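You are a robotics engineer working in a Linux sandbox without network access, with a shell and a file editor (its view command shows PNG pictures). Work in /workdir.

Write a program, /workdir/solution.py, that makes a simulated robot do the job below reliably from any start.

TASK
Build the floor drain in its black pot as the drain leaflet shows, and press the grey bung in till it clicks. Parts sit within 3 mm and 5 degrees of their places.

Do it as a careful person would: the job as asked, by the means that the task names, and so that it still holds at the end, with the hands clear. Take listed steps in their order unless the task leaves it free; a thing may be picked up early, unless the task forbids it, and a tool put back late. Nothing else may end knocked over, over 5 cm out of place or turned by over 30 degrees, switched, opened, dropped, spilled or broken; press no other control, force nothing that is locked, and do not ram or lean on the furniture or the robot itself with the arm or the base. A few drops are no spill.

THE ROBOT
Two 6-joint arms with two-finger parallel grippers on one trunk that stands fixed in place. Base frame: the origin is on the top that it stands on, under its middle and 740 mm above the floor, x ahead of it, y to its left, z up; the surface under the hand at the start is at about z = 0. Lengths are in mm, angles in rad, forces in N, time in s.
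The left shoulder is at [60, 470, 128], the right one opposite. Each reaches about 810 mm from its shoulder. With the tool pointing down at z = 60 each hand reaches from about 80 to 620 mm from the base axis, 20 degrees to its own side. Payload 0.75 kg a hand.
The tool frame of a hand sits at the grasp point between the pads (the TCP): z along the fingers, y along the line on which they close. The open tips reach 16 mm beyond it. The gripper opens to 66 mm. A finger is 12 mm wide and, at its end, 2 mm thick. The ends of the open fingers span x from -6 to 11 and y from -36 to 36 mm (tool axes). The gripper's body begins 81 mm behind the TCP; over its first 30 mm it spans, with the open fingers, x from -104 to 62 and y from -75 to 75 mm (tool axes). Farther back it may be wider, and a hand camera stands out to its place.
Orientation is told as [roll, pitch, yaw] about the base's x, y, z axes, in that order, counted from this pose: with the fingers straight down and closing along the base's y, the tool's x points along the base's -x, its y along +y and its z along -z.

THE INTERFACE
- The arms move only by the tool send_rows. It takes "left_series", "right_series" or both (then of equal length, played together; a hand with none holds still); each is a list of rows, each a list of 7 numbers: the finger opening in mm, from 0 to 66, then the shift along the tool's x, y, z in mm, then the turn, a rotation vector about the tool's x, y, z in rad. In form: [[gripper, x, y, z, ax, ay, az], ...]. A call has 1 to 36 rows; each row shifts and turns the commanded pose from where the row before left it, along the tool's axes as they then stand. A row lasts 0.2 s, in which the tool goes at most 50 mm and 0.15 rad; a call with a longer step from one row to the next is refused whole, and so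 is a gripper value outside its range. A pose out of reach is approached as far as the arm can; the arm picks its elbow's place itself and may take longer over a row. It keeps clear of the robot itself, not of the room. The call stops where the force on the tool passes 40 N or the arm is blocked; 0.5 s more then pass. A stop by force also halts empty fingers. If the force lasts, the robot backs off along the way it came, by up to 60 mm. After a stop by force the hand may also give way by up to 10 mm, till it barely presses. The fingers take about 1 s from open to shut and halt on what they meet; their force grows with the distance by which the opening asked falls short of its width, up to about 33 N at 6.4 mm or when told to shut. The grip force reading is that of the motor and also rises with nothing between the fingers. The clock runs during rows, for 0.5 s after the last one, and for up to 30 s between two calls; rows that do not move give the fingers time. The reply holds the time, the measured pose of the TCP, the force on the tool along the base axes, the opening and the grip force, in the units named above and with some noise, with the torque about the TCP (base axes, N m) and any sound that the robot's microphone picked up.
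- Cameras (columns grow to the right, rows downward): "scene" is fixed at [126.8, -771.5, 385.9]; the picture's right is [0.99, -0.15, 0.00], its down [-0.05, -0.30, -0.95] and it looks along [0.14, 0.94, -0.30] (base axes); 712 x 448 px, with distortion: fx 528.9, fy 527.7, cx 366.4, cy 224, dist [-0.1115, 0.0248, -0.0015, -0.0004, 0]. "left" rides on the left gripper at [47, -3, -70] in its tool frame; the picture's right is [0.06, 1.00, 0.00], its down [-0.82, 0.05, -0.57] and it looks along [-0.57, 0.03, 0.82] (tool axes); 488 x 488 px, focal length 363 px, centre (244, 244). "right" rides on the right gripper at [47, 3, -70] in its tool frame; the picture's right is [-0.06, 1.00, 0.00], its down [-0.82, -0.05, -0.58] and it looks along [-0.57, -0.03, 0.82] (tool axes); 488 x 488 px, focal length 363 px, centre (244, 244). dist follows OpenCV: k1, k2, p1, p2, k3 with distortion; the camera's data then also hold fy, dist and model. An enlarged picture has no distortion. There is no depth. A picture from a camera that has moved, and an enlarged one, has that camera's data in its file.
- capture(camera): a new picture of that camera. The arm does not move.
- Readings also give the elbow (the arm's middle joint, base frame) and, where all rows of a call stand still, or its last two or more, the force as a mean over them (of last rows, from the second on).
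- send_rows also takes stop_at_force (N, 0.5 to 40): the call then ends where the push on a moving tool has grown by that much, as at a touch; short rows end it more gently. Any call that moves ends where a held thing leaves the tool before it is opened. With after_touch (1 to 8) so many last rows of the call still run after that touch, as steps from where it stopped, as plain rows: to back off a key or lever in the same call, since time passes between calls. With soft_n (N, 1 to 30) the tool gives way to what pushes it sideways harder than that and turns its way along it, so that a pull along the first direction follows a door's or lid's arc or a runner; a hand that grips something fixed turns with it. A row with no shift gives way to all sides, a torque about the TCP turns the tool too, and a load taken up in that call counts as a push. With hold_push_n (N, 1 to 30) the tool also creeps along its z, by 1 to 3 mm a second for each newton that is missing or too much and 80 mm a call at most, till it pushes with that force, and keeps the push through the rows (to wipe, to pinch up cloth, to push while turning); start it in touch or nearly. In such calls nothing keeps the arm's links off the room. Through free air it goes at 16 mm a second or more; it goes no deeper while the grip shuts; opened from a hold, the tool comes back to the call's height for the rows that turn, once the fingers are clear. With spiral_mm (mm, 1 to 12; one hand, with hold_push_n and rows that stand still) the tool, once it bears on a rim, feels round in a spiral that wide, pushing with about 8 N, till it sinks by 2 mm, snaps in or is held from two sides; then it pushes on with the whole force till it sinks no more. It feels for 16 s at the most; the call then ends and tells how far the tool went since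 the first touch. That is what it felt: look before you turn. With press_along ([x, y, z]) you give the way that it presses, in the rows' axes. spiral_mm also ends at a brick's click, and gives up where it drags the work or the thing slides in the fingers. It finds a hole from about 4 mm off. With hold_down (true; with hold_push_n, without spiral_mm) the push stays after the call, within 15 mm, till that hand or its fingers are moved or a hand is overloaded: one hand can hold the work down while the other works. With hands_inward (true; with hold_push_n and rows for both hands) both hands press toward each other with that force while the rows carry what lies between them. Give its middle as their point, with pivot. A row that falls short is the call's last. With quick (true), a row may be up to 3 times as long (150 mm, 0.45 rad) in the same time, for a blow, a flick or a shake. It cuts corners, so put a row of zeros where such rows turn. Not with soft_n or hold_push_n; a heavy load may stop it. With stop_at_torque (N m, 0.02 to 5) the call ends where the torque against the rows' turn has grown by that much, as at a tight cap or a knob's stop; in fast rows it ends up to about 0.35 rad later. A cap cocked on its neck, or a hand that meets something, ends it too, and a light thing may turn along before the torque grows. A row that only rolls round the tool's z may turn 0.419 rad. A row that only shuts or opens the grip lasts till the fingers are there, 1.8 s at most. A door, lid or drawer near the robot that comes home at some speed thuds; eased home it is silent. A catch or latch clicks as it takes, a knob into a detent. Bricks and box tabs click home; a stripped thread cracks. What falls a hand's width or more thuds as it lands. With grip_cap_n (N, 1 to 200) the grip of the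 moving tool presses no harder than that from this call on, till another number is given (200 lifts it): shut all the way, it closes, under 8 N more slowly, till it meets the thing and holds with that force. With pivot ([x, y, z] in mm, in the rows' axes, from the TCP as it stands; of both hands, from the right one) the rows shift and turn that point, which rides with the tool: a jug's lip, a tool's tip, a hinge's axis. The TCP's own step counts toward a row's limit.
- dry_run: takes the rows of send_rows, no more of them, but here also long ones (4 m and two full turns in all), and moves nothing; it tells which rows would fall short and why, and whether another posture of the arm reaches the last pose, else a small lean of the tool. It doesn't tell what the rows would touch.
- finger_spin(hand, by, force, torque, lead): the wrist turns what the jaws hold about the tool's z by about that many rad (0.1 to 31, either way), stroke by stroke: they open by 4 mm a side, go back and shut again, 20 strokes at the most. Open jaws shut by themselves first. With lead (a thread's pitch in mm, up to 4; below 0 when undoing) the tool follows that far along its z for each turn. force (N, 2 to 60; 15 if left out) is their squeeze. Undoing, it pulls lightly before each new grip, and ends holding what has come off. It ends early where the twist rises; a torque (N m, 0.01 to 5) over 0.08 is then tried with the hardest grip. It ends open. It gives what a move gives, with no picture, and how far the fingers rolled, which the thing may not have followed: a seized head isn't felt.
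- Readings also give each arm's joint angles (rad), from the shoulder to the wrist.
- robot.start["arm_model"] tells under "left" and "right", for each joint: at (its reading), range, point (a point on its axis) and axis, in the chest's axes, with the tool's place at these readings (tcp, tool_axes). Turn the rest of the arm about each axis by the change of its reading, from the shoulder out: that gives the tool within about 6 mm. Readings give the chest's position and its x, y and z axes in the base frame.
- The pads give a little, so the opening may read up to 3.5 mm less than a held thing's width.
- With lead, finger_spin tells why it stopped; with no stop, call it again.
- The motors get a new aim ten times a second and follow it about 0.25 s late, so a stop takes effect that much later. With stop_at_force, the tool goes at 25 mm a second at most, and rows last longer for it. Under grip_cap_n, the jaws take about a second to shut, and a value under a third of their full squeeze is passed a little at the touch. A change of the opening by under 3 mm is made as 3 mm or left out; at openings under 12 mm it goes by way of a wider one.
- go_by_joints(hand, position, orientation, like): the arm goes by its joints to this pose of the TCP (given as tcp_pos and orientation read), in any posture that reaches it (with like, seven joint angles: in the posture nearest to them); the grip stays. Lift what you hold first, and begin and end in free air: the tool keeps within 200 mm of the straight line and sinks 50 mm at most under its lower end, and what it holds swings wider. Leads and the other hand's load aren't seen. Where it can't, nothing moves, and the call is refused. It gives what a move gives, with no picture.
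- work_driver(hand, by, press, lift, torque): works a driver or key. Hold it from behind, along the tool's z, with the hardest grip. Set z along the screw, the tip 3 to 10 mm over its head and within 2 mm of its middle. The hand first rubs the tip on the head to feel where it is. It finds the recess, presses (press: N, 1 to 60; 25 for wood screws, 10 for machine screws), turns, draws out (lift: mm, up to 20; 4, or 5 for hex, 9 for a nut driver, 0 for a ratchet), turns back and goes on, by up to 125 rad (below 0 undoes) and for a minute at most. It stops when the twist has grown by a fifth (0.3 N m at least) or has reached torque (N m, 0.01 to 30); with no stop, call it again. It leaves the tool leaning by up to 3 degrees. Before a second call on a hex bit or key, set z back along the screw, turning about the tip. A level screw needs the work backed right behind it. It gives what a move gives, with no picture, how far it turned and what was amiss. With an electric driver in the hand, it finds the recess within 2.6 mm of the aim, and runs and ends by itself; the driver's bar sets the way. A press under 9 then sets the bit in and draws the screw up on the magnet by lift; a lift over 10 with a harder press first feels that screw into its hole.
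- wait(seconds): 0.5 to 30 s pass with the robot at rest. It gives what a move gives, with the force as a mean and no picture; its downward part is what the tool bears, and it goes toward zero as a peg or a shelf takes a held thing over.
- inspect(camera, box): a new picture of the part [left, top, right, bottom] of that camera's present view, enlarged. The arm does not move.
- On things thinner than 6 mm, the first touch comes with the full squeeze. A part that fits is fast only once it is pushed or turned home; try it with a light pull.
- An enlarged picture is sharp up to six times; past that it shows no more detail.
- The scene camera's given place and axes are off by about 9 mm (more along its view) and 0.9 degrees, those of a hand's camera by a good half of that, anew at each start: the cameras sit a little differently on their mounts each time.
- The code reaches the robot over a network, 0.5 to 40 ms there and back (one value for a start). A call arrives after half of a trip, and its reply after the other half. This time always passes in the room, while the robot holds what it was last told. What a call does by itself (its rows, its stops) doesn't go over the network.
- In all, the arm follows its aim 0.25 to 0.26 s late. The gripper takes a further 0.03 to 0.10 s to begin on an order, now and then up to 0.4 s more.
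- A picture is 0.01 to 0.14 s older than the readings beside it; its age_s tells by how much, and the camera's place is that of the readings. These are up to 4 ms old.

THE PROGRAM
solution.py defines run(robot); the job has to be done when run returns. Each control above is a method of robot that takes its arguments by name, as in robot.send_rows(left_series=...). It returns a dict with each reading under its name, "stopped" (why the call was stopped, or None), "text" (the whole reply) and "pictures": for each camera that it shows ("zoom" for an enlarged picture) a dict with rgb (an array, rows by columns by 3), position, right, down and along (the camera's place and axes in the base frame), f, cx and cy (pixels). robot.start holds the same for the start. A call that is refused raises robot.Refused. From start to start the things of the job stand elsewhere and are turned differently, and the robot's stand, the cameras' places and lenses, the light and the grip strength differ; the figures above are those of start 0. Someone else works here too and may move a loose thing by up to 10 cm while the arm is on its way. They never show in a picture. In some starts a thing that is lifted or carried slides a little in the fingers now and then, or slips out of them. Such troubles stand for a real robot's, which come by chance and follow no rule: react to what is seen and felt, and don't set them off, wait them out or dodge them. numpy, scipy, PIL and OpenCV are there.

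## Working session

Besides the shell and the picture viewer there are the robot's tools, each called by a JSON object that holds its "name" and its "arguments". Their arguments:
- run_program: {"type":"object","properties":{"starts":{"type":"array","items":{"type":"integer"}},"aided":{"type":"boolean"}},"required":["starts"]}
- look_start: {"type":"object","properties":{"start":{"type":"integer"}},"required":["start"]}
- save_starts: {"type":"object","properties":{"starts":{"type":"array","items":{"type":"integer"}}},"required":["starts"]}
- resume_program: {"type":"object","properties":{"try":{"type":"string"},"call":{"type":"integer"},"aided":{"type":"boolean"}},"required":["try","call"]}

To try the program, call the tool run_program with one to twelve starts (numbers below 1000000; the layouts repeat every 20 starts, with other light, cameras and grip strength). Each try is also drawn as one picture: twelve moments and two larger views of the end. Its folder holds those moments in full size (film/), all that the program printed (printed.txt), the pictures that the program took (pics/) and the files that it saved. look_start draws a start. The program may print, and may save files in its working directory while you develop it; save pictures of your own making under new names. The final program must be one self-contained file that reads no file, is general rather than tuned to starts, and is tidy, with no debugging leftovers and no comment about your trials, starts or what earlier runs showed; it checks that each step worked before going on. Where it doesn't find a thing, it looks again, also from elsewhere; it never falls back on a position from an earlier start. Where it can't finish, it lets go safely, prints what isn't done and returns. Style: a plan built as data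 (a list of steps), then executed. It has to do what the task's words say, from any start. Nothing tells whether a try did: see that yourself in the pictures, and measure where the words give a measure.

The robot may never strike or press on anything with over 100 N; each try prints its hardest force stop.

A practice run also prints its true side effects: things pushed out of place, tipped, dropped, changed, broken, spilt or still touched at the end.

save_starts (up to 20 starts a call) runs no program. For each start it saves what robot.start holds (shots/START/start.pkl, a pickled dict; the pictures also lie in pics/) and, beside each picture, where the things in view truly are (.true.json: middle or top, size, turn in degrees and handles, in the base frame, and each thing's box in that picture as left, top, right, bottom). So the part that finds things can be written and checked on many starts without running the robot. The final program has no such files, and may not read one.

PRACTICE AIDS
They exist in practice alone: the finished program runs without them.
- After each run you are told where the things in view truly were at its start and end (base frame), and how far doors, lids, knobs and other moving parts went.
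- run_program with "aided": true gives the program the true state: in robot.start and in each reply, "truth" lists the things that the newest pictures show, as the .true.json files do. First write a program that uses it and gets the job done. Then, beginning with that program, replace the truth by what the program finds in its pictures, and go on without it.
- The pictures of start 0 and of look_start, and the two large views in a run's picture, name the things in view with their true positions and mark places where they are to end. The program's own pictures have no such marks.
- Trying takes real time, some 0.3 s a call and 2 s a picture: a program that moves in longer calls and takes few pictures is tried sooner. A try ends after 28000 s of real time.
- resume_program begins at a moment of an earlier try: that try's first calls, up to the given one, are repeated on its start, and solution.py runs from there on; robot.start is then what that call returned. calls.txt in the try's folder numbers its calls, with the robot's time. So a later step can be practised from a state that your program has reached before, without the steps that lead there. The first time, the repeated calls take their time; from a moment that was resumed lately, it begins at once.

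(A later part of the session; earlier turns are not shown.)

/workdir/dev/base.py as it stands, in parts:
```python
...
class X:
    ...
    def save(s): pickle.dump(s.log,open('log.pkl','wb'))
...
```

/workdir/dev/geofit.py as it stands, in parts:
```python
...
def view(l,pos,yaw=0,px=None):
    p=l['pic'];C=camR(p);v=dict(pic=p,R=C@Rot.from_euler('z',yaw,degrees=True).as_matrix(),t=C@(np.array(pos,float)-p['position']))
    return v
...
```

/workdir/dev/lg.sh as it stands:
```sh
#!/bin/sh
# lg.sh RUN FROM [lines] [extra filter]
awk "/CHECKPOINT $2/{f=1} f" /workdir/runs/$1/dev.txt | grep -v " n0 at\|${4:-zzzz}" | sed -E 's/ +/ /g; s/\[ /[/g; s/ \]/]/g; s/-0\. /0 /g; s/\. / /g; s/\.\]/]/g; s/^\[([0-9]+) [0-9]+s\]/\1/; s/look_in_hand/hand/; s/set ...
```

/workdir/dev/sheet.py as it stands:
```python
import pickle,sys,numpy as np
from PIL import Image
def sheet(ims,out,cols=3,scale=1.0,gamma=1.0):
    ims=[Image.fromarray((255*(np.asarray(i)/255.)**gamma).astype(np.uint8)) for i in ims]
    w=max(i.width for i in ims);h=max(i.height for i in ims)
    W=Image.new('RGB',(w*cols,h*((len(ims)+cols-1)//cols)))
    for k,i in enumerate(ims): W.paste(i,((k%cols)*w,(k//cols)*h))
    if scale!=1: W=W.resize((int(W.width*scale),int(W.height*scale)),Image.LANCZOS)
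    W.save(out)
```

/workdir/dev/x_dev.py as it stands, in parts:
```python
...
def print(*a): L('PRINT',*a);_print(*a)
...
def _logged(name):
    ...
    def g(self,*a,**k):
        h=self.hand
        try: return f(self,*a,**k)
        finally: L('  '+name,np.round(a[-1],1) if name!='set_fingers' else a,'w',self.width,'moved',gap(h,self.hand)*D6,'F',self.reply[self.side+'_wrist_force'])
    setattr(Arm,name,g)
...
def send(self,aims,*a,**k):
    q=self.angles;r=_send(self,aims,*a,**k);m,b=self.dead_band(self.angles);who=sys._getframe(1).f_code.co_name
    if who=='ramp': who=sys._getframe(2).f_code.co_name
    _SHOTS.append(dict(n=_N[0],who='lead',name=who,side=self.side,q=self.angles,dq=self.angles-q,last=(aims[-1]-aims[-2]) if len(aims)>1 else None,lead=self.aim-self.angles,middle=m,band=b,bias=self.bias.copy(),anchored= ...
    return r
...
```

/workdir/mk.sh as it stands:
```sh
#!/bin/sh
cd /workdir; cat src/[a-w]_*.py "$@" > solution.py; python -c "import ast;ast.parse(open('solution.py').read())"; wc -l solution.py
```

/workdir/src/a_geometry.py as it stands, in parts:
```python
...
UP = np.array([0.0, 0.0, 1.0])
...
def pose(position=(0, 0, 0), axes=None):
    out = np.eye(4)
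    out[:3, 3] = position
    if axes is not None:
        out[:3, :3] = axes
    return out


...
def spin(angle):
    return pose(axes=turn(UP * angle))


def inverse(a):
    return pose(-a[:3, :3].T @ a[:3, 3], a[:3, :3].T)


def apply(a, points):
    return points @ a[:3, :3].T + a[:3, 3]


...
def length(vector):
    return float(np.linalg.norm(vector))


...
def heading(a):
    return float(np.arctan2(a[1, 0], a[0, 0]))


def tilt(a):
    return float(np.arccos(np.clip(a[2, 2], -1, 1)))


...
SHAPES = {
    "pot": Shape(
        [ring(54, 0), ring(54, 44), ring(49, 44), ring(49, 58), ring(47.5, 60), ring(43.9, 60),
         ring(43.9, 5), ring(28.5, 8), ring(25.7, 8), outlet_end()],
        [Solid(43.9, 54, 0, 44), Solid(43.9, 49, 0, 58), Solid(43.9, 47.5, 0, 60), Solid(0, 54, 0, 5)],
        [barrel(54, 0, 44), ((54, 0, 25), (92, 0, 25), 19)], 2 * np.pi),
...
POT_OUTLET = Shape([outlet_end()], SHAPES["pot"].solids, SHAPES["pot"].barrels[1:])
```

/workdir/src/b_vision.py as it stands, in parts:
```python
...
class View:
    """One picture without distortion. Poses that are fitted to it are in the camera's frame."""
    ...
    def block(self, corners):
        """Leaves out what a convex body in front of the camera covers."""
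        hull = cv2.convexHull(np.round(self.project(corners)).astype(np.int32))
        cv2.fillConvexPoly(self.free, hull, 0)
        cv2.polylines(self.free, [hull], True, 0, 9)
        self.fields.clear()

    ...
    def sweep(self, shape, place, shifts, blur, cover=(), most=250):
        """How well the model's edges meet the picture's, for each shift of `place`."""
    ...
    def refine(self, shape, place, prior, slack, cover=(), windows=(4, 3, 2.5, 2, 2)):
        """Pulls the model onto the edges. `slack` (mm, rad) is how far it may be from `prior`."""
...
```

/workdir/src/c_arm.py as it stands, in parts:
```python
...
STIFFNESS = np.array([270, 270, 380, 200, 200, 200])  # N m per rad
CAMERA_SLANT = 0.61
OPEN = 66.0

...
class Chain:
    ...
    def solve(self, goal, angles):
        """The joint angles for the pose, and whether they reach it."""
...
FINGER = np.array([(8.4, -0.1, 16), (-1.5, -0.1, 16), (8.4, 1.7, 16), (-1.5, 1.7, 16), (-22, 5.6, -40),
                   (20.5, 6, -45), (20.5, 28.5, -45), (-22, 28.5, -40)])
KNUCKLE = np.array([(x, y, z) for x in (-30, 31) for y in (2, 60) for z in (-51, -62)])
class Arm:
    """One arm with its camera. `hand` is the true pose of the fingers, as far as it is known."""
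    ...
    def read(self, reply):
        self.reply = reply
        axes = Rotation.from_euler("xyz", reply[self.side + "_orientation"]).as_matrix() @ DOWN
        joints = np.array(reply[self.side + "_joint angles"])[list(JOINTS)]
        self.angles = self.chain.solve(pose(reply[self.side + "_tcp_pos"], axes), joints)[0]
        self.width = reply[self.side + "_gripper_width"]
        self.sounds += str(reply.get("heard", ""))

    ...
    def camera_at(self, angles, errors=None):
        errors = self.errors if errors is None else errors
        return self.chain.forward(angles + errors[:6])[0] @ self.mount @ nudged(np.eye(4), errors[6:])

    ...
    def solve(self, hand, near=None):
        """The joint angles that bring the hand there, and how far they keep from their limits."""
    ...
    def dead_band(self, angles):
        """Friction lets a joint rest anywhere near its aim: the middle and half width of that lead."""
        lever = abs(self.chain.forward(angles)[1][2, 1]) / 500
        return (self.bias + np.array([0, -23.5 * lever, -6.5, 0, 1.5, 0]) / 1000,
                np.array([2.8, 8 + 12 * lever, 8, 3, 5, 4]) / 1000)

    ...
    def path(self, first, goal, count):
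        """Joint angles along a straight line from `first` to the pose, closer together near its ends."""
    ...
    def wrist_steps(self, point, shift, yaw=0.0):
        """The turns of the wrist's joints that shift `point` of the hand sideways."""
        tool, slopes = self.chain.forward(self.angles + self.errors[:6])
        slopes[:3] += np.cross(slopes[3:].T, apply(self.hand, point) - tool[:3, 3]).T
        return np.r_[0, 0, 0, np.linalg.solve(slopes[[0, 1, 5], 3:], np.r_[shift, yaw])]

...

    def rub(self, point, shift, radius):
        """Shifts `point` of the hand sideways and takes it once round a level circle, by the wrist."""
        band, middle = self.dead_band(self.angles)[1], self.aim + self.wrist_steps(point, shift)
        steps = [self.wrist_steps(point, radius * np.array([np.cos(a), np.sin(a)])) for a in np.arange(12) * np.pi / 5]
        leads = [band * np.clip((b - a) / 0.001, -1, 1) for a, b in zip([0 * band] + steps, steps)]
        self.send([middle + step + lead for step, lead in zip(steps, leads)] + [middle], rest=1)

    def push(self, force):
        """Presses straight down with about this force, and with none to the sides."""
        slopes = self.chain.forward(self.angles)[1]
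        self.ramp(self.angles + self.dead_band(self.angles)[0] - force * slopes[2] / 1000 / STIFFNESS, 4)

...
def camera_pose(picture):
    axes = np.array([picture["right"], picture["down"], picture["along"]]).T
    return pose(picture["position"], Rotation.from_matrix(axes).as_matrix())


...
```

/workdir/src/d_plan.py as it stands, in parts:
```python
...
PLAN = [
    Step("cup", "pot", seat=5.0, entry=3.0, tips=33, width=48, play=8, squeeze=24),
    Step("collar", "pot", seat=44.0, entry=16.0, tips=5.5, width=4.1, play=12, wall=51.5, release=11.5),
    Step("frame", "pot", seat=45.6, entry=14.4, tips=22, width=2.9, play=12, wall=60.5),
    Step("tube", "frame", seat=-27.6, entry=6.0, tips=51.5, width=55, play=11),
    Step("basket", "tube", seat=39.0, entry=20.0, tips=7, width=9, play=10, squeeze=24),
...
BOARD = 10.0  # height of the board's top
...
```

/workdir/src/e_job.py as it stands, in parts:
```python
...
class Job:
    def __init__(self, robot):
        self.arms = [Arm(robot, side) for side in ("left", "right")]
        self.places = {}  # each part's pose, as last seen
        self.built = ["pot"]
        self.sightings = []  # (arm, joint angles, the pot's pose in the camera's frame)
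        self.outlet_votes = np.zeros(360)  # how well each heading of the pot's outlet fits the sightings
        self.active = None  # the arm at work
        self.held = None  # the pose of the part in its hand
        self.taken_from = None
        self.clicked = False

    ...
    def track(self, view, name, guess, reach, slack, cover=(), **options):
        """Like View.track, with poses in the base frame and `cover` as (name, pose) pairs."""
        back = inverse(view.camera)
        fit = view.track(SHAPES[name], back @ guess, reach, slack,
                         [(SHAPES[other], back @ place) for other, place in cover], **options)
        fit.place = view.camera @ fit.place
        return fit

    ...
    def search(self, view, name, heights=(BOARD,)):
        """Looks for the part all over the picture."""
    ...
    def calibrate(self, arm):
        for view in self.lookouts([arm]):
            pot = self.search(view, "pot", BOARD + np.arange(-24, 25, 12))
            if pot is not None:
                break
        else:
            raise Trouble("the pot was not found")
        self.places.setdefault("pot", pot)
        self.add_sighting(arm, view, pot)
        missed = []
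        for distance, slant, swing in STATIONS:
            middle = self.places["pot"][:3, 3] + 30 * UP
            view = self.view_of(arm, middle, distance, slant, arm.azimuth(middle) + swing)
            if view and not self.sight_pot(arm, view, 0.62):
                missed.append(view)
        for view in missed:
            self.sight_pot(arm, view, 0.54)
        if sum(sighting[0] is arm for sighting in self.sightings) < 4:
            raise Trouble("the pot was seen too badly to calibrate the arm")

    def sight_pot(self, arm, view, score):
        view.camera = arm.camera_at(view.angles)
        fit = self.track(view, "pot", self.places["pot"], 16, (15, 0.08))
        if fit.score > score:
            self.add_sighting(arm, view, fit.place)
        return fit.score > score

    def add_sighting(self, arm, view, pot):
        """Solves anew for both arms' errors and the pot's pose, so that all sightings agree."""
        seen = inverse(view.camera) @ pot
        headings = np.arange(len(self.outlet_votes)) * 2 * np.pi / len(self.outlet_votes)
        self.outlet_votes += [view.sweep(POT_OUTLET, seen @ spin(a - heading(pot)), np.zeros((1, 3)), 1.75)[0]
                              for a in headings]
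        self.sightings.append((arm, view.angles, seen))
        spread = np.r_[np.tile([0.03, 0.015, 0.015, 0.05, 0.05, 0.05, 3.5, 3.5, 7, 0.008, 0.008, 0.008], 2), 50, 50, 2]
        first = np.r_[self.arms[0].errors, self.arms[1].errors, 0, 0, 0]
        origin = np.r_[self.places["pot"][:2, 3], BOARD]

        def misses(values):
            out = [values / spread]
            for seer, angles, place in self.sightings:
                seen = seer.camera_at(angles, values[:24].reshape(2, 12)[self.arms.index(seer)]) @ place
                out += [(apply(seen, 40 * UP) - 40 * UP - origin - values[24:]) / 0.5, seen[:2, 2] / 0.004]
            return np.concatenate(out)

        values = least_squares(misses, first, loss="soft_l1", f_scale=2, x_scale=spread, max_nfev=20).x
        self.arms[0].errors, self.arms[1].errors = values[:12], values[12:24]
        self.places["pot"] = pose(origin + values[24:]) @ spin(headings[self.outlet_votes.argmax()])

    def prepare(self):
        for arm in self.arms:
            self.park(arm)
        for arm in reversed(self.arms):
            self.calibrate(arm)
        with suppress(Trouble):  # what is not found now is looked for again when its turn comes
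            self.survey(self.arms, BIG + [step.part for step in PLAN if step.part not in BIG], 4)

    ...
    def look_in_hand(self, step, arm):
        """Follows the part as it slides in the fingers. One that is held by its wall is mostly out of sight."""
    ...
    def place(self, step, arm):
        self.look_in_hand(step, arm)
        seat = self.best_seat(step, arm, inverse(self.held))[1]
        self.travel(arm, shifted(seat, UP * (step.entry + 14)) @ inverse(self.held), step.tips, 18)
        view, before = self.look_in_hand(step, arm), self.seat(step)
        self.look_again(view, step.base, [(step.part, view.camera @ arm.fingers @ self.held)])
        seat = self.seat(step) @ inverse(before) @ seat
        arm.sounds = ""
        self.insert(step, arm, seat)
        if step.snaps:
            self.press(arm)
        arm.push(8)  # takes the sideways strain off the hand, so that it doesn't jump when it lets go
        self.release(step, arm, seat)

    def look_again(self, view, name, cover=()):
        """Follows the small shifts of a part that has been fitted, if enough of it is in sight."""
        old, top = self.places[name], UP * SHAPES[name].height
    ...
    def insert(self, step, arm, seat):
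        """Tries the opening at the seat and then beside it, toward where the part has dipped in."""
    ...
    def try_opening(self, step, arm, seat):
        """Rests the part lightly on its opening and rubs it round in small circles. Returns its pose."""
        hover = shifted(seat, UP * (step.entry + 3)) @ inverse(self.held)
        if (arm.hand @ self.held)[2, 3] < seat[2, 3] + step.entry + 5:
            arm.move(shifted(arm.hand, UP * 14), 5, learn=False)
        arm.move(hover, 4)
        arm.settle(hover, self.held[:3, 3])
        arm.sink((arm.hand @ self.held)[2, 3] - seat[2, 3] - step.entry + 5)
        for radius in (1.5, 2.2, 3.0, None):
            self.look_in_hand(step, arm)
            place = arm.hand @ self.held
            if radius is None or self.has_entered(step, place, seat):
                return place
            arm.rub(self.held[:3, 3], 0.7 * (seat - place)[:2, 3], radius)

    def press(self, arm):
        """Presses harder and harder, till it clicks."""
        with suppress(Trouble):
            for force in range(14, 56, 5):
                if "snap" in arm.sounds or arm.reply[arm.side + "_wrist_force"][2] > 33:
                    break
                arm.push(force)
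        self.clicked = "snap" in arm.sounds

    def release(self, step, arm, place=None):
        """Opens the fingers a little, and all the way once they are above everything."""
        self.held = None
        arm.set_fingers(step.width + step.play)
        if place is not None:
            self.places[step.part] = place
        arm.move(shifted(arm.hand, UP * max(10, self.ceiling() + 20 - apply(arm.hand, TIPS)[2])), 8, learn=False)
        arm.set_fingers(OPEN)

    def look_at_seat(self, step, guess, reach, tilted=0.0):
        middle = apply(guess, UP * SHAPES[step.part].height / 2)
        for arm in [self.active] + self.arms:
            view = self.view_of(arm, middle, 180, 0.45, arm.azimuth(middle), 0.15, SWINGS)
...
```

```bash
cd /workdir && python - <<'E'
p='/workdir/src/e_job.py';s=open(p).read()
s=s.replace('''        self.sightings = []  # (arm, joint angles, the pot's pose in the camera's frame)
        self.outlet_votes = np.zeros(360)  # how well each heading of the pot's outlet fits the sightings
''','''        self.sightings = []  # (arm, joint angles, the pot's pose in the camera's frame, whether its outlet showed)
''')
s=s.replace('''        if sum(sighting[0] is arm for sighting in self.sightings) < 4:
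            raise''','''        outlets = [outlet for seer, _, _, outlet in self.sightings if seer is arm]
        if len(outlets) < 4 or not any(outlets):
            raise''')
a=s.index('    def add_sighting');b=s.index('    def prepare')
s=s[:a]+'''    def add_sighting(self, arm, view, pot):
        """Solves anew for both arms' errors and the pot's place and direction, so that all sightings agree."""
        turned = [inverse(view.camera) @ pot @ spin(angle) for angle in np.arange(0, 2 * np.pi, 0.015)]
        scores = [view.sweep(POT_OUTLET, place, np.zeros((1, 3)), 1.75)[0] for place in turned]
        self.sightings.append((arm, view.angles, turned[int(np.argmax(scores))], max(scores) > 0.4))
        spread = np.r_[ERROR_SPREAD, ERROR_SPREAD, 50, 50, 2, 5, 5]
        first = np.r_[self.arms[0].errors, self.arms[1].errors, 0, 0, 0, self.places["pot"][:2, 0]]
        origin = np.r_[self.places["pot"][:2, 3], BOARD]

        def misses(values):
            out = [values / spread]
            for seer, angles, place, outlet in self.sightings:
                seen = seer.camera_at(angles, values[:24].reshape(2, 12)[self.arms.index(seer)]) @ place
                out += [(apply(seen, 40 * UP) - 40 * UP - origin - values[24:27]) / 0.5, seen[:2, 2] / 0.004,
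                        outlet * (seen[:2, 0] - values[27:]) / 0.012]
            return np.concatenate(out)

        values = least_squares(misses, first, loss="soft_l1", f_scale=2, x_scale=spread, max_nfev=30).x
        self.arms[0].errors, self.arms[1].errors = values[:12], values[12:24]
        self.places["pot"] = pose(origin + values[24:27]) @ spin(np.arctan2(values[28], values[27]))

'''+s[b:]
open(p,'w').write(s)
p='/workdir/src/c_arm.py';s=open(p).read()
s=s.replace('''CAMERA_SLANT = 0.61
''','''ERROR_SPREAD = [0.03, 0.015, 0.015, 0.05, 0.05, 0.05, 3.5, 3.5, 7, 0.008, 0.008, 0.008]  # of Arm.errors
CAMERA_SLANT = 0.61
''')
open(p,'w').write(s)
E
cd dev; cat > h7.py <<'E'
from util import *
from PIL import Image
class R: pass
def load(d,f):
    j=json.load(open(f[:-3]+'json'));j['rgb']=np.array(Image.open(f).convert('RGB'));return j
for d in sorted(sum([glob.glob('/workdir/runs/'+a) for a in sys.argv[1:]],[])):
    st=pickle.load(open(d+'/ck_cup.pkl','rb'));r=R();r.start=st['start'];job=Job(r);old=Job(r);t0=time.time()
    for a,o,dd in zip(job.arms,old.arms,st['arms']): o.__dict__.update(dd);a.fingers=o.fingers
    fs=[f for f in sorted(glob.glob(d+'/pics/*.png')) if not os.path.basename(f).startswith('000')][:16];seen=set();missed=[]
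    for f in fs:
        arm=job.arms['right' in f];p=load(d,f);v=View(p)
        v.angles=arm.chain.solve(camera_pose(p)@inverse(arm.mount),arm.solve(camera_pose(p)@arm.fingers)[0])[0];v.camera=arm.camera_at(v.angles)
        for solid in (FINGER, KNUCKLE):
            for side in (-1, 1): v.block(apply(arm.fingers, (solid + (0, 33, 0)) * (1, side, 1)))
        if arm.side not in seen:
            pot=job.search(v,'pot',BOARD+np.arange(-24,25,12))
            if pot is None: continue
            seen.add(arm.side);job.places.setdefault('pot',pot);job.add_sighting(arm,v,pot)
        elif not job.sight_pot(arm,v,0.62): missed.append((arm,v))
    for arm,v in missed: job.sight_pot(arm,v,0.54)
    S=pickle.load(open(d+'/shots.pkl','rb'));t=[s for s in S if s['who']=='look_again' and s['name']=='pot' and s['truth']][-1]['truth']
    H=[[57.3*heading(a.camera_at(q)@pl) for a,q,pl,o in job.sightings if o and a is arm] for arm in job.arms]
    print(d[-11:],len(job.sightings),'true',t['centre'][0]-19,t['centre'][1],'old',st['places']['pot'][:3,3],'%.1f'%(57.3*heading(st['places']['pot'])),'new',job.places['pot'][:3,3],'%.1f'%(57.3*heading(job.places['pot'])),'L %.1f R %.1f'%(np.median(H[0]),np.median(H[1])),'%.0fs'%(time.time()-t0),flush=True)
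E
(python h7.py '019*' > /tmp/a.txt 2>&1 &  python h7.py '016*' > /tmp/b.txt 2>&1; wait; cat /tmp/a.txt /tmp/b.txt)
```

```text
019_start14 16 true 310.0 0.0 old [320.28  -0.92   9.74] 0.0 new [317.95  -1.02   9.89] -0.2 L 0.1 R -0.5 11s
019_start17 16 true 260.0 50.0 old [259.91  52.98  10.22] 1.0 new [258.21  53.02  10.08] 0.5 L 0.9 R 0.4 10s
019_start19 16 true 310.0 0.0 old [307.17   1.55   9.63] 1.0 new [305.2    1.43   9.58] 0.7 L 0.9 R 0.4 11s
019_start28 16 true 210.0 0.0 old [204.18   1.75   9.92] -3.0 new [200.9    1.59   9.55] 1.0 L 1.3 R 0.6 12s
019_start30 16 true 260.0 50.0 old [268.37  50.91  10.41] -1.0 new [267.98  50.96  10.31] -0.2 L 0.1 R -0.2 12s
019_start43 16 true 210.0 0.0 old [219.41  -2.07   9.42] -1.0 new [214.92  -2.16   9.06] -0.3 L 0.4 R -0.5 12s
016_start11 16 true 310.0 0.0 old [306.86  -0.85   9.17] 0.0 new [305.82  -0.9    9.11] 0.2 L 0.7 R 0.1 12s
016_start12 16 true 260.0 50.0 old [261.21  50.5   10.16] 0.0 new [260.41  50.51  10.  ] -0.2 L -0.1 R -0.5 11s
016_start13 16 true 210.0 0.0 old [205.28   0.04  10.11] -1.0 new [205.65   0.09  10.12] -0.4 L -0.2 R -0.4 10s
/016_start3 16 true 210.0 0.0 old [217.24  -2.17   8.97] 0.0 new [212.92  -2.08   8.52] 0.2 L 0.6 R 0.1 12s
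/016_start4 16 true 310.0 50.0 old [313.46  48.73   9.68] 0.0 new [312.84  48.73   9.79] -0.3 L 0.0 R -0.4 11s
/016_start5 16 true 260.0 50.0 old [260.74  50.91   8.81] -1.0 new [258.51  50.29   9.1 ] -0.2 L 0.3 R -0.3 13s
/016_start6 16 true 260.0 50.0 old [261.38  50.27   9.01] 0.0 new [260.49  50.27   8.98] -0.0 L 0.1 R -0.1 12s
/016_start9 16 true 210.0 0.0 old [215.47  -1.    10.02] 2.0 new [210.05  -1.2    9.57] 0.6 L 0.8 R 0.4 12s
```

```bash
cd /workdir && python - <<'E'
import sys;sys.path.insert(0,'/workdir/dev')
from util import *
for d in ['/workdir/runs/019_start17','/workdir/runs/019_start28']:
    S=pickle.load(open(d+'/shots.pkl','rb'));last={}
    for s in S:
        if s['who']!='lead' and s['truth'] and s['name'] in('pot','frame','grate','tube','bung','collar'):
            c=tuple(s['truth']['centre'])
            if last.get(s['name'])!=c and abs(c[1])<60 and c[2]<112: print(s['n'],s['name'],c,s['truth']['yaw'],end=' | ')
            last[s['name']]=c
    print()
print(S[0]['truth'] if S[0]['who']!='lead' else [s for s in S if s['who']!='lead'][0]['truth'])
E
ls runs/019_start17 runs/019_start17/film; tail -3 runs/019_start17/calls.txt
```

```text
116 pot (279.0, 50.0, 40.0) -90.0 | 145 collar (260.0, 51.0, 90.0) -78.0 | 152 collar (260.0, 51.0, 76.0) -78.0 | 159 collar (260.0, 50.0, 62.0) -79.0 | 178 frame (260.0, 50.0, 101.0) -90.0 | 188 frame (260.0, 48.0, 86.0) -90.0 | 190 frame (261.0, 50.0, 83.0) -89.0 | 198 frame (261.0, 50.0, 74.0) -89.0 | 219 tube (261.0, 48.0, 74.0) -88.0 | 222 tube (261.0, 48.0, 58.0) -88.0 | 229 tube (261.0, 48.0, 57.0) -88.0 | 229 frame (261.0, 49.0, 74.0) -89.0 | 284 grate (262.0, 48.0, 108.0) -89.0 | 289 grate (263.0, 49.0, 100.0) -89.0 | 291 grate (262.0, 50.0, 96.0) -89.0 | 298 grate (261.0, 49.0, 96.0) -89.0 | 335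 bung (261.0, 47.0, 110.0) 164.0 | 
110 pot (229.0, 0.0, 40.0) -90.0 | 141 collar (209.0, -2.0, 91.0) 15.0 | 147 collar (210.0, 1.0, 73.0) 15.0 | 154 collar (210.0, -1.0, 62.0) 17.0 | 177 frame (209.0, 0.0, 101.0) -5.0 | 180 frame (209.0, 0.0, 82.0) -4.0 | 188 frame (209.0, 1.0, 74.0) -4.0 | 208 tube (209.0, 1.0, 69.0) -80.0 | 218 tube (208.0, -3.0, 63.0) -80.0 | 220 tube (209.0, -1.0, 59.0) -80.0 | 227 tube (209.0, 0.0, 57.0) -79.0 | 227 frame (209.0, -1.0, 74.0) -4.0 | 282 grate (210.0, -1.0, 100.0) -93.0 | 284 grate (210.0, 0.0, 99.0) -93.0 | 286 grate (209.0, 0.0, 96.0) -93.0 | 343 bung (210.0, -1.0, 109.0) -67.0 | 
{'name': 'square frame', 'centre': [258.0, 143.0, 28.0], 'size': [124.0, 124.0, 36.0], 'yaw': -6.0, 'tilt': 0, 'foot_top_z': [10.0, 46.0]}
runs/019_start17:
calls.txt
ck_basket.pkl
ck_bung.pkl
ck_collar.pkl
ck_cup.pkl
ck_frame.pkl
ck_grate.pkl
ck_tube.pkl
dev.txt
film
film.png
pics
printed.txt
shots.pkl
solution.py

runs/019_start17/film:
00_0s.png
01_23s.png
02_49s.png
03_79s.png
04_112s.png
05_150s.png
06_178s.png
07_223s.png
08_277s.png
09_342s.png
10_435s.png
11_519s.png
334 512.0 s send_rows
335 512.1 s capture
336 518.9 s send_rows
```

```bash
cd /workdir && python -c "
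from PIL import Image
im=Image.open('runs/019_start17/film.png');print(im.size)
w,h=im.size;im.crop((0,int(h*0.55),w,h)).convert('RGB').save('v/a.jpg',quality=88)"; sh dev/lg.sh 019_start17 bung 40 | tail -26
```

```text
(1280, 1000)
307 fing (28,) w 27.7 moved [0.3 -0.8 -1.3 -0.2 0 0] F [-0.7, 0.6, 0.9]
309 settle 2 [0.2 -0.3 -1.1 -0.1 -0.1 -0.1]
310 move right [275.2 -193 42.5] [-0.8 -0.8 -1.2 0 0 0.2] F [-1.3, 1.2, 2.2]
314 settle 4 [-0.3 0.2 0.3 -0.1 0 0.1]
315 fing (0, 200) w 14.4 moved [-0.3 -0.1 0.1 0.1 0.1 -0] F [3.9, 4.3, 0.4]
317 see hand bung 0.71 n181 at [272.8 -196.7 55.8] tilt 0.3 yaw 0.4 moved [0.1 0.1 -0.1 0.1 0.4 -0] T[271, -200, 69] f54.0 y83.0 t0
321 see hand bung 0.60 n180 at [262.3 51.4 117.4] tilt 0.3 yaw -8.6 moved [0 0.1 0 0.1 0.1 -0] T[262, 49, 131] f116.0 y164.0 t0
321 see look_again grate 0.81 n421 at [261.3 51.7 88.4] tilt 0.3 yaw 1.4 moved [0 0 0.2 -0.1 0 0] T[261, 49, 96] f88.0 y-89.0 t0
322 settle 0 [0 0 0.9 0.2 -0.3 0.2]
323 sink 7.1 w 14.4 moved [0 0.1 -6 -0.3 -0.2 0] F [-3.7, -10.7, -0.9]
324 see hand bung 0.61 n180 at [261.7 51.7 100.8] tilt 1.8 yaw -8.6 moved [-0.4 0.6 0.1 1.8 1.1 -0] T[262, 49, 114] f98.0 y164.0 t2
324 entered True entry 10.0 [-0.3 0.6 6.2 1.4 1.2 -0.2]
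325 push 14 w 14.4 moved [-0.3 -0.2 -0.5 0.2 0 0.2] F [3.6, 10.9, 15.3]
326 push 19 w 14.4 moved [0 -0.1 -0.4 0.2 -0.1 -0.1] F [-2.2, -5.3, 7.9]
327 push 24 w 14.4 moved [-0.2 -0.7 -0.7 0.6 -0.1 -0] F [5.7, 14.0, 20.5]
328 text heard: snap {'heard': 'snap'}
328 push 29 w 14.4 moved [0.1 0.4 -2.8 0.2 -0.1 0.1] F [4.3, 13.8, 22.7]
329 push 8 w 14.4 moved [-0.1 -0.4 -0.2 0.4 -0.1 -0] F [2.3, 9.0, 6.8]
330 fing (28,) w 27.4 moved [0.8 -1.5 -1.8 -0.2 0.2 -0.1] F [-0.1, -1.0, -0.2]
331 move right [260.3 51.8 160.5] [-0.5 -1.3 3.9 0.4 -0.3 -0] F [-3.6, -10.7, -3.5]
332 fing (66.0,) w 65.4 moved [0.4 -0.4 0.3 -0.1 0.2 -0.1] F [-3.9, -10.6, -3.7]
335 see look_at_seat bung 0.67 n288 at [260.2 50.1 96.5] tilt 2.7 yaw -8.6 moved [-1.1 -1.6 2 2.6 0.8 -0] T[261, 47, 110] f93.0 y164.0 t3
335 HOME bung True [-1.1 -1.6 2] tilt 2.7 yaw -10.0
336 move right [230 -380 250] [-6.4 -1.4 -9.3 -0.2 0.2 0] F [3.1, 2.8, 2.1]
336 PRINT The drain is built and its bung has clicked in.
336 real 728 s
```

View /workdir/v/a.jpg

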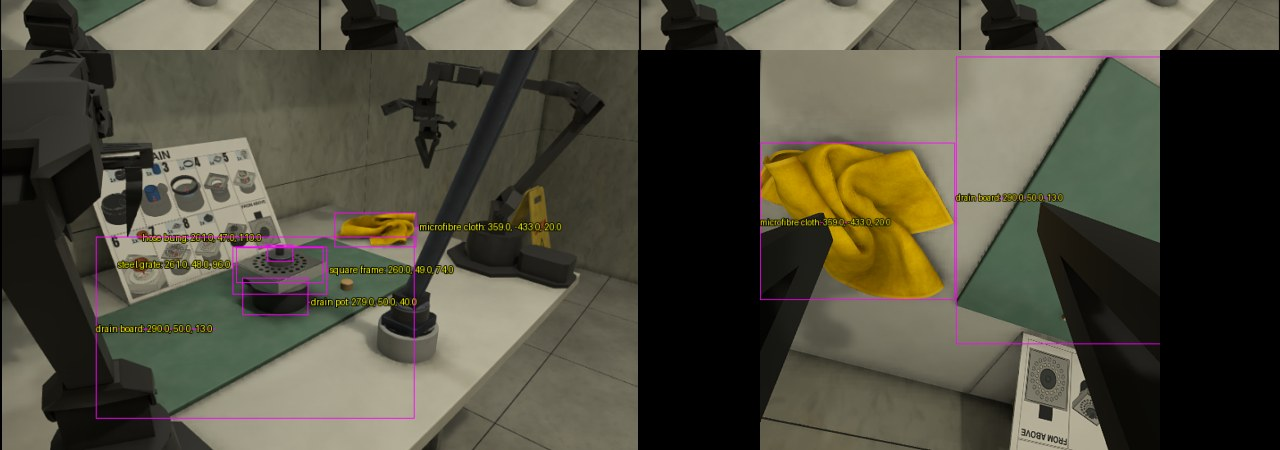

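```bash
cd /workdir && cat > dev/ends.py <<'E'
import sys;sys.path.insert(0,'/workdir/dev')
from util import *
for d in sorted(sum([glob.glob('/workdir/runs/'+a) for a in sys.argv[1:]],[])):
    if not os.path.exists(d+'/shots.pkl'): continue
    S=[s for s in pickle.load(open(d+'/shots.pkl','rb')) if s['who']!='lead' and s['truth']]
    po=[s for s in S if s['name']=='pot']
    if not po: continue
    ax=np.array(po[-1]['truth']['centre'][:2])-(19,0);o=''
    for n in('cup','collar','frame','tube','basket','grate','bung'):
        q=[s for s in S if s['name']==n and s['who']=='look_at_seat']
        if q:
            t=q[-1]['truth'];o+=' %s %2d,%2d z%d t%d'%(n[:3],*(t['centre'][:2]-ax),t['centre'][2],t['tilt'])
            if n in('frame','grate'): o+=' y%d'%((t['yaw']+45)%90-45)
            if n=='bung': o+=' (%.1f)'%(57.3*tilt(q[-1]['place']))
    print(d[-11:].replace('_start',':'),o)
E
python dev/ends.py '01[679]*'
```

```text
016:11  cup  0, 0 z38 t0 col  0, 0 z62 t0 fra -1, 0 z74 t0 y0 tub  0, 0 z57 t0 bas -2,-1 z76 t0 gra -2,-1 z96 t0 y0 bun -1,-1 z109 t0 (0.5)
016:12  cup -1, 0 z38 t0 col  0, 0 z62 t0 fra -1,-1 z74 t0 y0 tub -1,-2 z57 t0 bas  0,-2 z76 t0 gra -1,-1 z96 t0 y1 bun -1,-1 z109 t1 (1.1)
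016:13  cup  0, 1 z38 t0 col  0,-1 z62 t0 fra  1, 0 z74 t0 y0 tub  2, 1 z57 t0 bas  2, 1 z76 t0 gra  1, 2 z96 t0 y0 bun  1, 2 z109 t1 (0.8)
/016:3  cup  0, 0 z38 t0 col  0,-1 z62 t0 fra -1, 1 z74 t0 y0 tub  0, 1 z57 t0 bas  1, 0 z76 t0 gra -1, 1 z96 t0 y0 bun  0, 2 z109 t0 (0.3)
/016:4  cup  0, 1 z38 t0 col  0, 0 z62 t0 fra  1, 1 z74 t0 y1 tub  1, 0 z57 t0 bas  2, 1 z76 t0 gra  0, 0 z96 t0 y1 bun  0,-1 z109 t0 (0.2)
/016:5  cup  0, 0 z38 t0 col  0, 0 z62 t0 fra -1, 0 z74 t0 y-1 tub  0, 1 z57 t0 bas  0, 2 z76 t0 gra  0, 0 z96 t0 y0 bun  0, 1 z109 t0 (0.1)
/016:6  cup  0, 0 z38 t0 col  0, 0 z62 t0 fra -2, 1 z74 t0 y0 tub -2,-1 z57 t0 bas -2,-1 z76 t0 gra  0,-1 z96 t0 y1 bun -1,-2 z109 t0 (0.2)
/016:9  cup  0,-1 z38 t0 col  0, 0 z62 t0 fra  0,-1 z74 t0 y1 tub -1,-2 z57 t0 bas  0,-3 z76 t0 gra  0,-1 z96 t0 y1 bun  1,-1 z110 t2 (2.1)
017:14  cup  0, 0 z38 t0 col  0, 0 z62 t0 fra  1, 1 z74 t0 y1 tub  0, 1 z57 t0 bas  0, 0 z76 t0
017:15  cup  0, 1 z38 t0 col  0, 0 z62 t0 fra  0, 0 z74 t0 y0 tub  0, 2 z57 t0 bas  0, 1 z76 t0 gra  1, 1 z96 t0 y2 bun  0, 0 z109 t0 (0.1)
017:16  cup  0, 1 z38 t0 col  0, 0 z62 t0 fra  0, 1 z74 t0 y0 tub -1, 0 z57 t0 bas -1,-1 z76 t0 gra  0, 0 z96 t0 y1 bun -1,-1 z109 t0 (0.2)
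017:17  cup -1, 0 z38 t0 col -1, 0 z62 t0 fra  0, 0 z74 t0 y0 tub  0,-1 z57 t0 bas  1,-3 z76 t0 gra  1,-2 z96 t0 y0 bun  3, 0 z109 t0 (0.1)
017:18  cup  0, 0 z38 t0 col  0, 0 z62 t0 fra -1, 1 z74 t0 y1 tub  0, 2 z57 t0 bas -1, 0 z76 t0 gra  1, 2 z96 t0 y1 bun  0, 1 z109 t0 (0.5)
017:19  cup  0, 1 z38 t0 col  0, 0 z62 t0 fra -1, 0 z74 t0 y0 tub -1,-1 z57 t0 bas -1,-2 z76 t0 gra  0,-1 z96 t0 y1
017:27  cup  0, 0 z38 t0 col  0, 0 z62 t0 fra -1,-1 z74 t0 y0 tub -1, 1 z57 t0 bas -1,-2 z76 t0 gra -1,-1 z96 t0 y0 bun  0,-2 z110 t1 (0.7)
017:31  cup  0, 0 z38 t0 col  0,-1 z62 t0 fra  0, 1 z74 t0 y0 tub  0, 2 z57 t0 bas -2, 1 z76 t0 gra  0, 1 z96 t0 y0 bun -1, 0 z110 t2 (1.4)
019:14  cup  0, 0 z38 t0 col  1, 1 z62 t0 fra -1, 1 z74 t0 y0 tub -2,-1 z57 t0 bas -3,-1 z76 t0 gra -2, 1 z96 t0 y1 bun -1, 1 z109 t0 (0.1)
019:17  cup -1, 0 z38 t0 col  0, 0 z62 t0 fra  1, 0 z74 t0 y1 tub  1,-2 z57 t0 bas  1,-1 z76 t0 gra  1,-1 z96 t0 y1 bun  1,-3 z110 t3 (2.7)
019:19  cup  0, 0 z38 t0 col  0, 0 z62 t0 fra -1, 1 z74 t0 y0 tub -2, 0 z57 t0 bas -2, 1 z76 t0 gra -2, 0 z96 t0 y0 bun -2,-1 z109 t0 (0.2)
019:28  cup  0, 0 z38 t0 col  0,-1 z62 t0 fra -1, 1 z74 t0 y-4 tub -1, 0 z57 t0 bas  0,-1 z76 t0 gra -1, 0 z96 t0 y-3 bun  0,-1 z109 t0 (0.3)
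019:30  cup  0, 1 z38 t0 col  0, 0 z62 t0 fra  0, 1 z74 t0 y-1 tub  1, 0 z57 t0 bas  0,-1 z76 t0 gra -1, 0 z96 t0 y-1 bun  0,-1 z109 t0 (0.4)
019:43  cup  0, 1 z38 t0 col  0, 0 z62 t0 fra -1, 0 z74 t0 y-2 tub -2, 2 z57 t0 bas -2, 0 z76 t0 gra  1, 1 z96 t0 y0 bun  1, 1 z109 t0 (0.5)
```

```bash
cd /workdir/dev && cat > rel.py <<'E'
from util import *
import collections
R=collections.defaultdict(list);base={s.part:s.base for s in PLAN}
for d in sorted(sum([glob.glob('/workdir/runs/'+a) for a in sys.argv[1:]],[])):
    if not os.path.exists(d+'/shots.pkl'): continue
    S=[s for s in pickle.load(open(d+'/shots.pkl','rb')) if s['who']=='look_at_seat' and s['score']>0.55 and s['reach']==8]
    for s in S:
        n=s['name'];b=inverse(s['camera']);v=View(s['pic']);v.free=np.unpackbits(s['free'])[:v.free.size].reshape(v.free.shape)
        cov=dict(s['cover']);me=v.refine(SHAPES[n],b@s['place'],b@s['guess'],s['slack'],[(SHAPES[c],b@p) for c,p in cov.items()]).place
        for o in {base[n],'pot'}|({'frame'} if n in('basket','bung') else set()):
            f=v.track(SHAPES[o],b@cov[o],4,(2,0.004),[(SHAPES[c],b@p) for c,p in cov.items() if c!=o]+[(SHAPES[n],me)])
            rel=(s['camera']@me-s['camera']@f.place)[:3,3]
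            tr=np.array(s['truth']['centre'][:2])-np.round((np.array(s['truth']['centre'][:2])-(10,0))/50)*50-(10,0)
            R[n,o].append([*rel,f.score,f.count,*tr])
for k,v in R.items():
    a=np.array(v);r=np.linalg.norm(a[:,:2],axis=1)
    print('%-7s %-6s'%k,'r',np.percentile(r,[0,25,50,75,100]),'z %.1f+-%.1f'%(a[:,2].mean(),a[:,2].std()),'score',np.percentile(a[:,3],[0,50]),'n',np.percentile(a[:,4],[0,50]),'vs truth sd',(a[:,:2]-a[:,5:]).std(0) if k[1]=='pot' else '',(a[:,:2]-a[:,5:]).mean(0) if k[1]=='pot' else '')
pickle.dump(dict(R),open('/tmp/rel.pkl','wb'))
E
python rel.py '01[679]*'
```

```text
cup     pot    r [0.31 0.42 0.57 0.63 0.84] z 5.2+-0.2 score [0.55 0.75] n [639. 678.] vs truth sd [0.28 0.42] [-0.05 -0.16]
collar  pot    r [0.11 0.39 0.51 0.65 0.93] z 43.2+-0.2 score [0.53 0.75] n [624. 661.] vs truth sd [0.34 0.26] [ 0.07 -0.02]
frame   pot    r [0.57 1.68 2.13 2.36 2.91] z 45.3+-0.8 score [0.35 0.44] n [76.  84.5] vs truth sd [1.19 0.41] [0.21 1.1 ]
tube    pot    r [2.22 3.67 5.57 6.17 7.3 ] z 14.6+-1.4 score [0.   0.11] n [ 0.  60.5] vs truth sd [1.08 0.66] [ 1.54 -4.9 ]
tube    frame  r [0.29 0.55 0.65 0.93 2.11] z -27.7+-0.3 score [0.41 0.73] n [336.  363.5] vs truth sd  
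basket  pot    r [2.27 3.87 5.31 6.51 7.86] z 53.1+-1.7 score [0. 0.] n [0. 0.] vs truth sd [0.87 1.85] [ 1.91 -4.03]
basket  tube   r [0.27 0.43 0.56 0.8  1.17] z 38.2+-0.2 score [0.65 0.8 ] n [369.  423.5] vs truth sd  
basket  frame  r [0.28 0.72 1.06 1.33 2.12] z 10.4+-0.3 score [0.4  0.73] n [359.  380.5] vs truth sd  
grate   pot    r [0.22 1.68 4.19 5.09 6.42] z 75.0+-3.5 score [0. 0.] n [0. 0.] vs truth sd [1.78 2.3 ] [ 1.46 -2.62]
grate   frame  r [0.29 0.59 0.84 0.95 4.7 ] z 32.9+-1.2 score [0.64 0.75] n [208. 298.] vs truth sd  
bung    pot    r [0.64 1.78 2.93 6.51 8.38] z 84.2+-3.3 score [0. 0.] n [0. 0.] vs truth sd [1.33 2.59] [ 0.62 -2.81]
bung    grate  r [0.56 1.1  1.19 1.38 1.49] z 8.4+-0.6 score [0.68 0.79] n [611.  662.5] vs truth sd  
bung    frame  r [0.17 0.73 1.3  2.24 2.79] z 41.2+-1.3 score [0.63 0.74] n [224.  295.5] vs truth sd  
```

```bash
cd /workdir/dev && cat > ab.py <<'E'
from util import *
import collections
R=collections.defaultdict(list)
for d in sorted(sum([glob.glob('/workdir/runs/'+a) for a in sys.argv[1:]],[])):
    if not os.path.exists(d+'/ck_cup.pkl'): continue
    pot=pickle.load(open(d+'/ck_cup.pkl','rb'))['places']['pot'][:2,3]
    S=[s for s in pickle.load(open(d+'/shots.pkl','rb')) if s['who']!='lead' and s['truth'] and s['score']>0.5]
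    ax=np.array([s for s in S if s['name']=='pot'][-1]['truth']['centre'][:2])-(19,0)
    for s in S:
        n=s['name'];tr=np.array(s['truth']['centre'][:2])-ax-((19,0) if n=='pot' else 0)
        if length(tr)>5 or s['truth']['centre'][2]>115: continue
        R[s['who'],n].append([*(apply(s['place'],UP*SHAPES[n].height/2)[:2]-pot-tr),*tr])
for k,v in sorted(R.items()):
    a=np.array(v);print('%-13s %-6s'%k,len(a),'err mean',a[:,:2].mean(0),'sd',a[:,:2].std(0),'max %.1f'%np.linalg.norm(a[:,:2],axis=1).max(),'| true mean',a[:,2:].mean(0),'sd',a[:,2:].std(0))
a=np.array(pickle.load(open('/tmp/rel.pkl','rb'))['bung','grate']);print(a[:,:3].mean(0),a[:,:3].std(0))
E
python ab.py '01[679]*'
```

```text
Traceback (most recent call last):
  File "/workdir/dev/ab.py", line 8, in <module>
    ax=np.array([s for s in S if s['name']=='pot'][-1]['truth']['centre'][:2])-(19,0)
                ~~~~~~~~~~~~~~~~~~~~~~~~~~~~~~~~~~^^^^
IndexError: list index out of range
```

```bash
cd /workdir/dev && sed -i "s/^    ax=np.array/    if not [s for s in S if s['name']=='pot']: continue\n    ax=np.array/" ab.py && python ab.py '01[679]*'
```

```text
look_again    frame  70 err mean [-0.44 -0.55] sd [1.47 0.85] max 6.1 | true mean [-0.26  0.01] sd [0.84 0.93]
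look_again    grate  20 err mean [-0.08 -0.41] sd [0.71 0.43] max 1.8 | true mean [-0.25  0.05] sd [1.04 1.07]
look_again    pot    61 err mean [-0.05  0.26] sd [0.34 0.36] max 1.4 | true mean [0. 0.] sd [0. 0.]
look_again    tube   22 err mean [-0.08 -0.43] sd [0.48 0.37] max 1.3 | true mean [-0.41  0.14] sd [1.07 1.29]
look_at_seat  basket 22 err mean [ 0.02 -0.06] sd [0.52 0.51] max 1.4 | true mean [-0.45 -0.55] sd [1.34 1.34]
look_at_seat  bung   20 err mean [-0.42 -0.77] sd [0.58 0.49] max 1.9 | true mean [-0.05 -0.35] sd [1.07 1.31]
look_at_seat  collar 23 err mean [-0.11 -0.16] sd [0.58 0.88] max 4.5 | true mean [ 0.04 -0.17] sd [0.36 0.48]
look_at_seat  cup    22 err mean [-0.2  -0.06] sd [0.35 0.56] max 1.4 | true mean [-0.14  0.27] sd [0.34 0.54]
look_at_seat  frame  22 err mean [-0.14 -0.06] sd [0.53 0.36] max 1.7 | true mean [-0.41  0.36] sd [0.83 0.71]
look_at_seat  grate  23 err mean [-0.07 -0.36] sd [0.69 0.36] max 1.6 | true mean [-0.04  0.09] sd [1.3 1.1]
look_at_seat  tube   22 err mean [-0.08 -0.36] sd [0.45 0.35] max 1.1 | true mean [-0.41  0.14] sd [1.07 1.29]
look_in_hand  basket 46 err mean [-0.02  0.04] sd [0.45 0.32] max 1.3 | true mean [-0.48 -0.61] sd [1.31 1.61]
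look_in_hand  bung   12 err mean [-0.02 -0.52] sd [0.45 0.44] max 1.2 | true mean [0.33 0.08] sd [1.18 1.26]
look_in_hand  collar 49 err mean [ 0.03 -0.33] sd [0.52 0.66] max 3.3 | true mean [-0.08  0.33] sd [0.78 0.79]
look_in_hand  cup    44 err mean [-0.14 -0.04] sd [0.47 0.42] max 1.3 | true mean [-0.18  0.36] sd [0.57 0.74]
look_in_hand  frame  53 err mean [0.24 0.12] sd [0.64 0.57] max 2.4 | true mean [-0.6   0.34] sd [0.96 0.95]
look_in_hand  grate  139 err mean [ 0.02 -0.34] sd [0.47 0.39] max 1.4 | true mean [-0.53  0.38] sd [0.96 1.67]
look_in_hand  tube   53 err mean [-0.24 -0.32] sd [0.41 0.33] max 1.4 | true mean [-0.4   0.49] sd [1.1  1.54]
pick          collar 2 err mean [-0.05  0.92] sd [0.06 0.23] max 1.2 | true mean [ 1. -1.] sd [0. 0.]
pick          grate  6 err mean [0.1  0.04] sd [0.11 0.29] max 0.4 | true mean [2.33 0.67] sd [1.7  0.94]
[-0.49 -1.08  8.42] [0.16 0.18 0.59]
```

```bash
cd /workdir && python - <<'E'
p='/workdir/src/c_arm.py';s=open(p).read()
a=s.index('    def rub(');b=s.index('    def push(')
s=s[:a]+'''    def rub(self, point, shift, radii):
        """Shifts `point` of the hand sideways and takes it round a level circle or spiral, by the wrist."""
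        band, middle = self.dead_band(self.angles)[1], self.aim + self.wrist_steps(point, shift)
        steps = [self.wrist_steps(point, radius * np.array([np.cos(i * np.pi / 5), np.sin(i * np.pi / 5)]))
                 for i, radius in enumerate(radii)]
        leads = [band * np.clip((b - a) / 0.001, -1, 1) for a, b in zip([0 * band] + steps, steps)]
        self.send([middle + step + lead for step, lead in zip(steps, leads)] + [middle], rest=1)

'''+s[b:]
open(p,'w').write(s)
p='/workdir/src/e_job.py';s=open(p).read()
s=s.replace("arm.rub(self.held[:3, 3], 0.7 * (seat - place)[:2, 3], radius)","arm.rub(self.held[:3, 3], 0.7 * (seat - place)[:2, 3], [radius] * 12)")
s=s.replace('''        arm.push(8)  # takes the sideways strain off the hand, so that it doesn't jump when it lets go
        self.release(step, arm, seat)
''','''        arm.push(8)  # takes the sideways strain off the hand, so that it doesn't jump when it lets go
        if not step.wall:
            self.centre(step, arm)
        self.release(step, arm, seat)
''')
a=s.index('    def press(');b=s.index('    def release(')
s=s[:a]+'''    def press(self, arm):
        """Presses harder and harder till it clicks, and once more so that it lies flat."""
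        with suppress(Trouble):
            for force in range(14, 56, 5):
                arm.push(force)
                if "snap" in arm.sounds:
                    arm.push(force)
                if "snap" in arm.sounds or arm.reply[arm.side + "_wrist_force"][2] > 33:
                    break
        self.clicked = "snap" in arm.sounds

    def centre(self, step, arm):
        """Spirals the seated part in to the pot's axis, so that the play of the seats doesn't add up."""
        for _ in range(3):
            self.look_in_hand(step, arm)
            miss = (self.places["pot"] - arm.hand @ self.held)[:2, 3]
            if length(miss) < 0.8:
                break
            arm.rub(self.held[:3, 3], miss, np.linspace(1.6, 0.2, 15))

'''+s[b:]
open(p,'w').write(s)
p='/workdir/dev/x_dev.py';s=open(p).read()
s=s.replace("np.round(a[-1],1) if name!='set_fingers' else a","(np.round(a[1],1),a[2][0]) if name=='rub' else np.round(a[-1],1) if name!='set_fingers' else a")
open(p,'w').write(s)
E
grep -h CHECKPOINT runs/019_start17/dev.txt runs/019_start14/dev.txt | cut -c1-60; sed -i "s/^RESUME=.*/RESUME=('019_start17','bung')/" dev/x_dev.py; ./mk.sh dev/x_dev.py
```

```text
[96 178s] CHECKPOINT cup real 220
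[126 218s] CHECKPOINT collar real 270
[159 262s] CHECKPOINT frame real 320
[198 312s] CHECKPOINT tube real 388
[229 357s] CHECKPOINT basket real 455
[262 407s] CHECKPOINT grate real 526
[298 455s] CHECKPOINT bung real 614
[99 169s] CHECKPOINT cup real 214
[129 208s] CHECKPOINT collar real 267
[160 254s] CHECKPOINT frame real 323
[198 305s] CHECKPOINT tube real 390
[235 356s] CHECKPOINT basket real 466
[272 409s] CHECKPOINT grate real 561
[309 461s] CHECKPOINT bung real 685
1390 solution.py
```

{"name": "resume_program", "arguments": {"try": "019_start17", "call": 298, "aided": true}}

```text
start 17: the program ran to its end; ended at 524 s after 41 calls; force stops 0; side effects: none; picture: runs/020_start17/film.png
truly, at the start (base frame, mm): trap cup middle [160.0, 106.0, 33.0], turned 62.0 degrees; rubber collar middle [150.0, 288.0, 18.0], turned -79.0 degrees; square frame middle [330.0, 230.0, 28.0], turned -71.0 degrees; dip tube middle [205.0, -85.0, 40.0], turned -90.0 degrees; hair basket middle [195.0, -210.0, 19.0], turned -90.0 degrees; steel grate middle [365.0, -95.0, 26.0], turned -90.0 degrees; hose bung middle [271.0, -198.0, 25.0], turned 82.0 degrees; drain pot middle [279.0, 50.0, 40.0], turned -90.0 degrees; drain board middle [290.0, 50.0, 13.0], turned -90.0 degrees; drain leaflet middle [560.0, 50.0, 133.0], turned -90.0 degrees; microfibre cloth middle [359.0, -433.0, 20.0], its own corners [[332.0, -333.0, 3.0], [339.0, -473.0, 2.0], [327.0, -526.0, 27.0], [450.0, -321.0, 2.0]], 31% lying open
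truly, at the end (base frame, mm): square frame middle [261.0, 51.0, 74.0], turned -89.0 degrees; steel grate middle [262.0, 51.0, 96.0], turned -89.0 degrees; hose bung middle [262.0, 51.0, 109.0], turned 144.0 degrees; microfibre cloth middle [359.0, -433.0, 20.0], its own corners [[332.0, -333.0, 3.0], [339.0, -473.0, 2.0], [327.0, -526.0, 27.0], [450.0, -321.0, 2.0]], 31% lying open; drain pot middle [279.0, 50.0, 40.0], turned -90.0 degrees; drain board middle [290.0, 50.0, 13.0], turned -90.0 degrees
The drain is built and its bung has clicked in.
```

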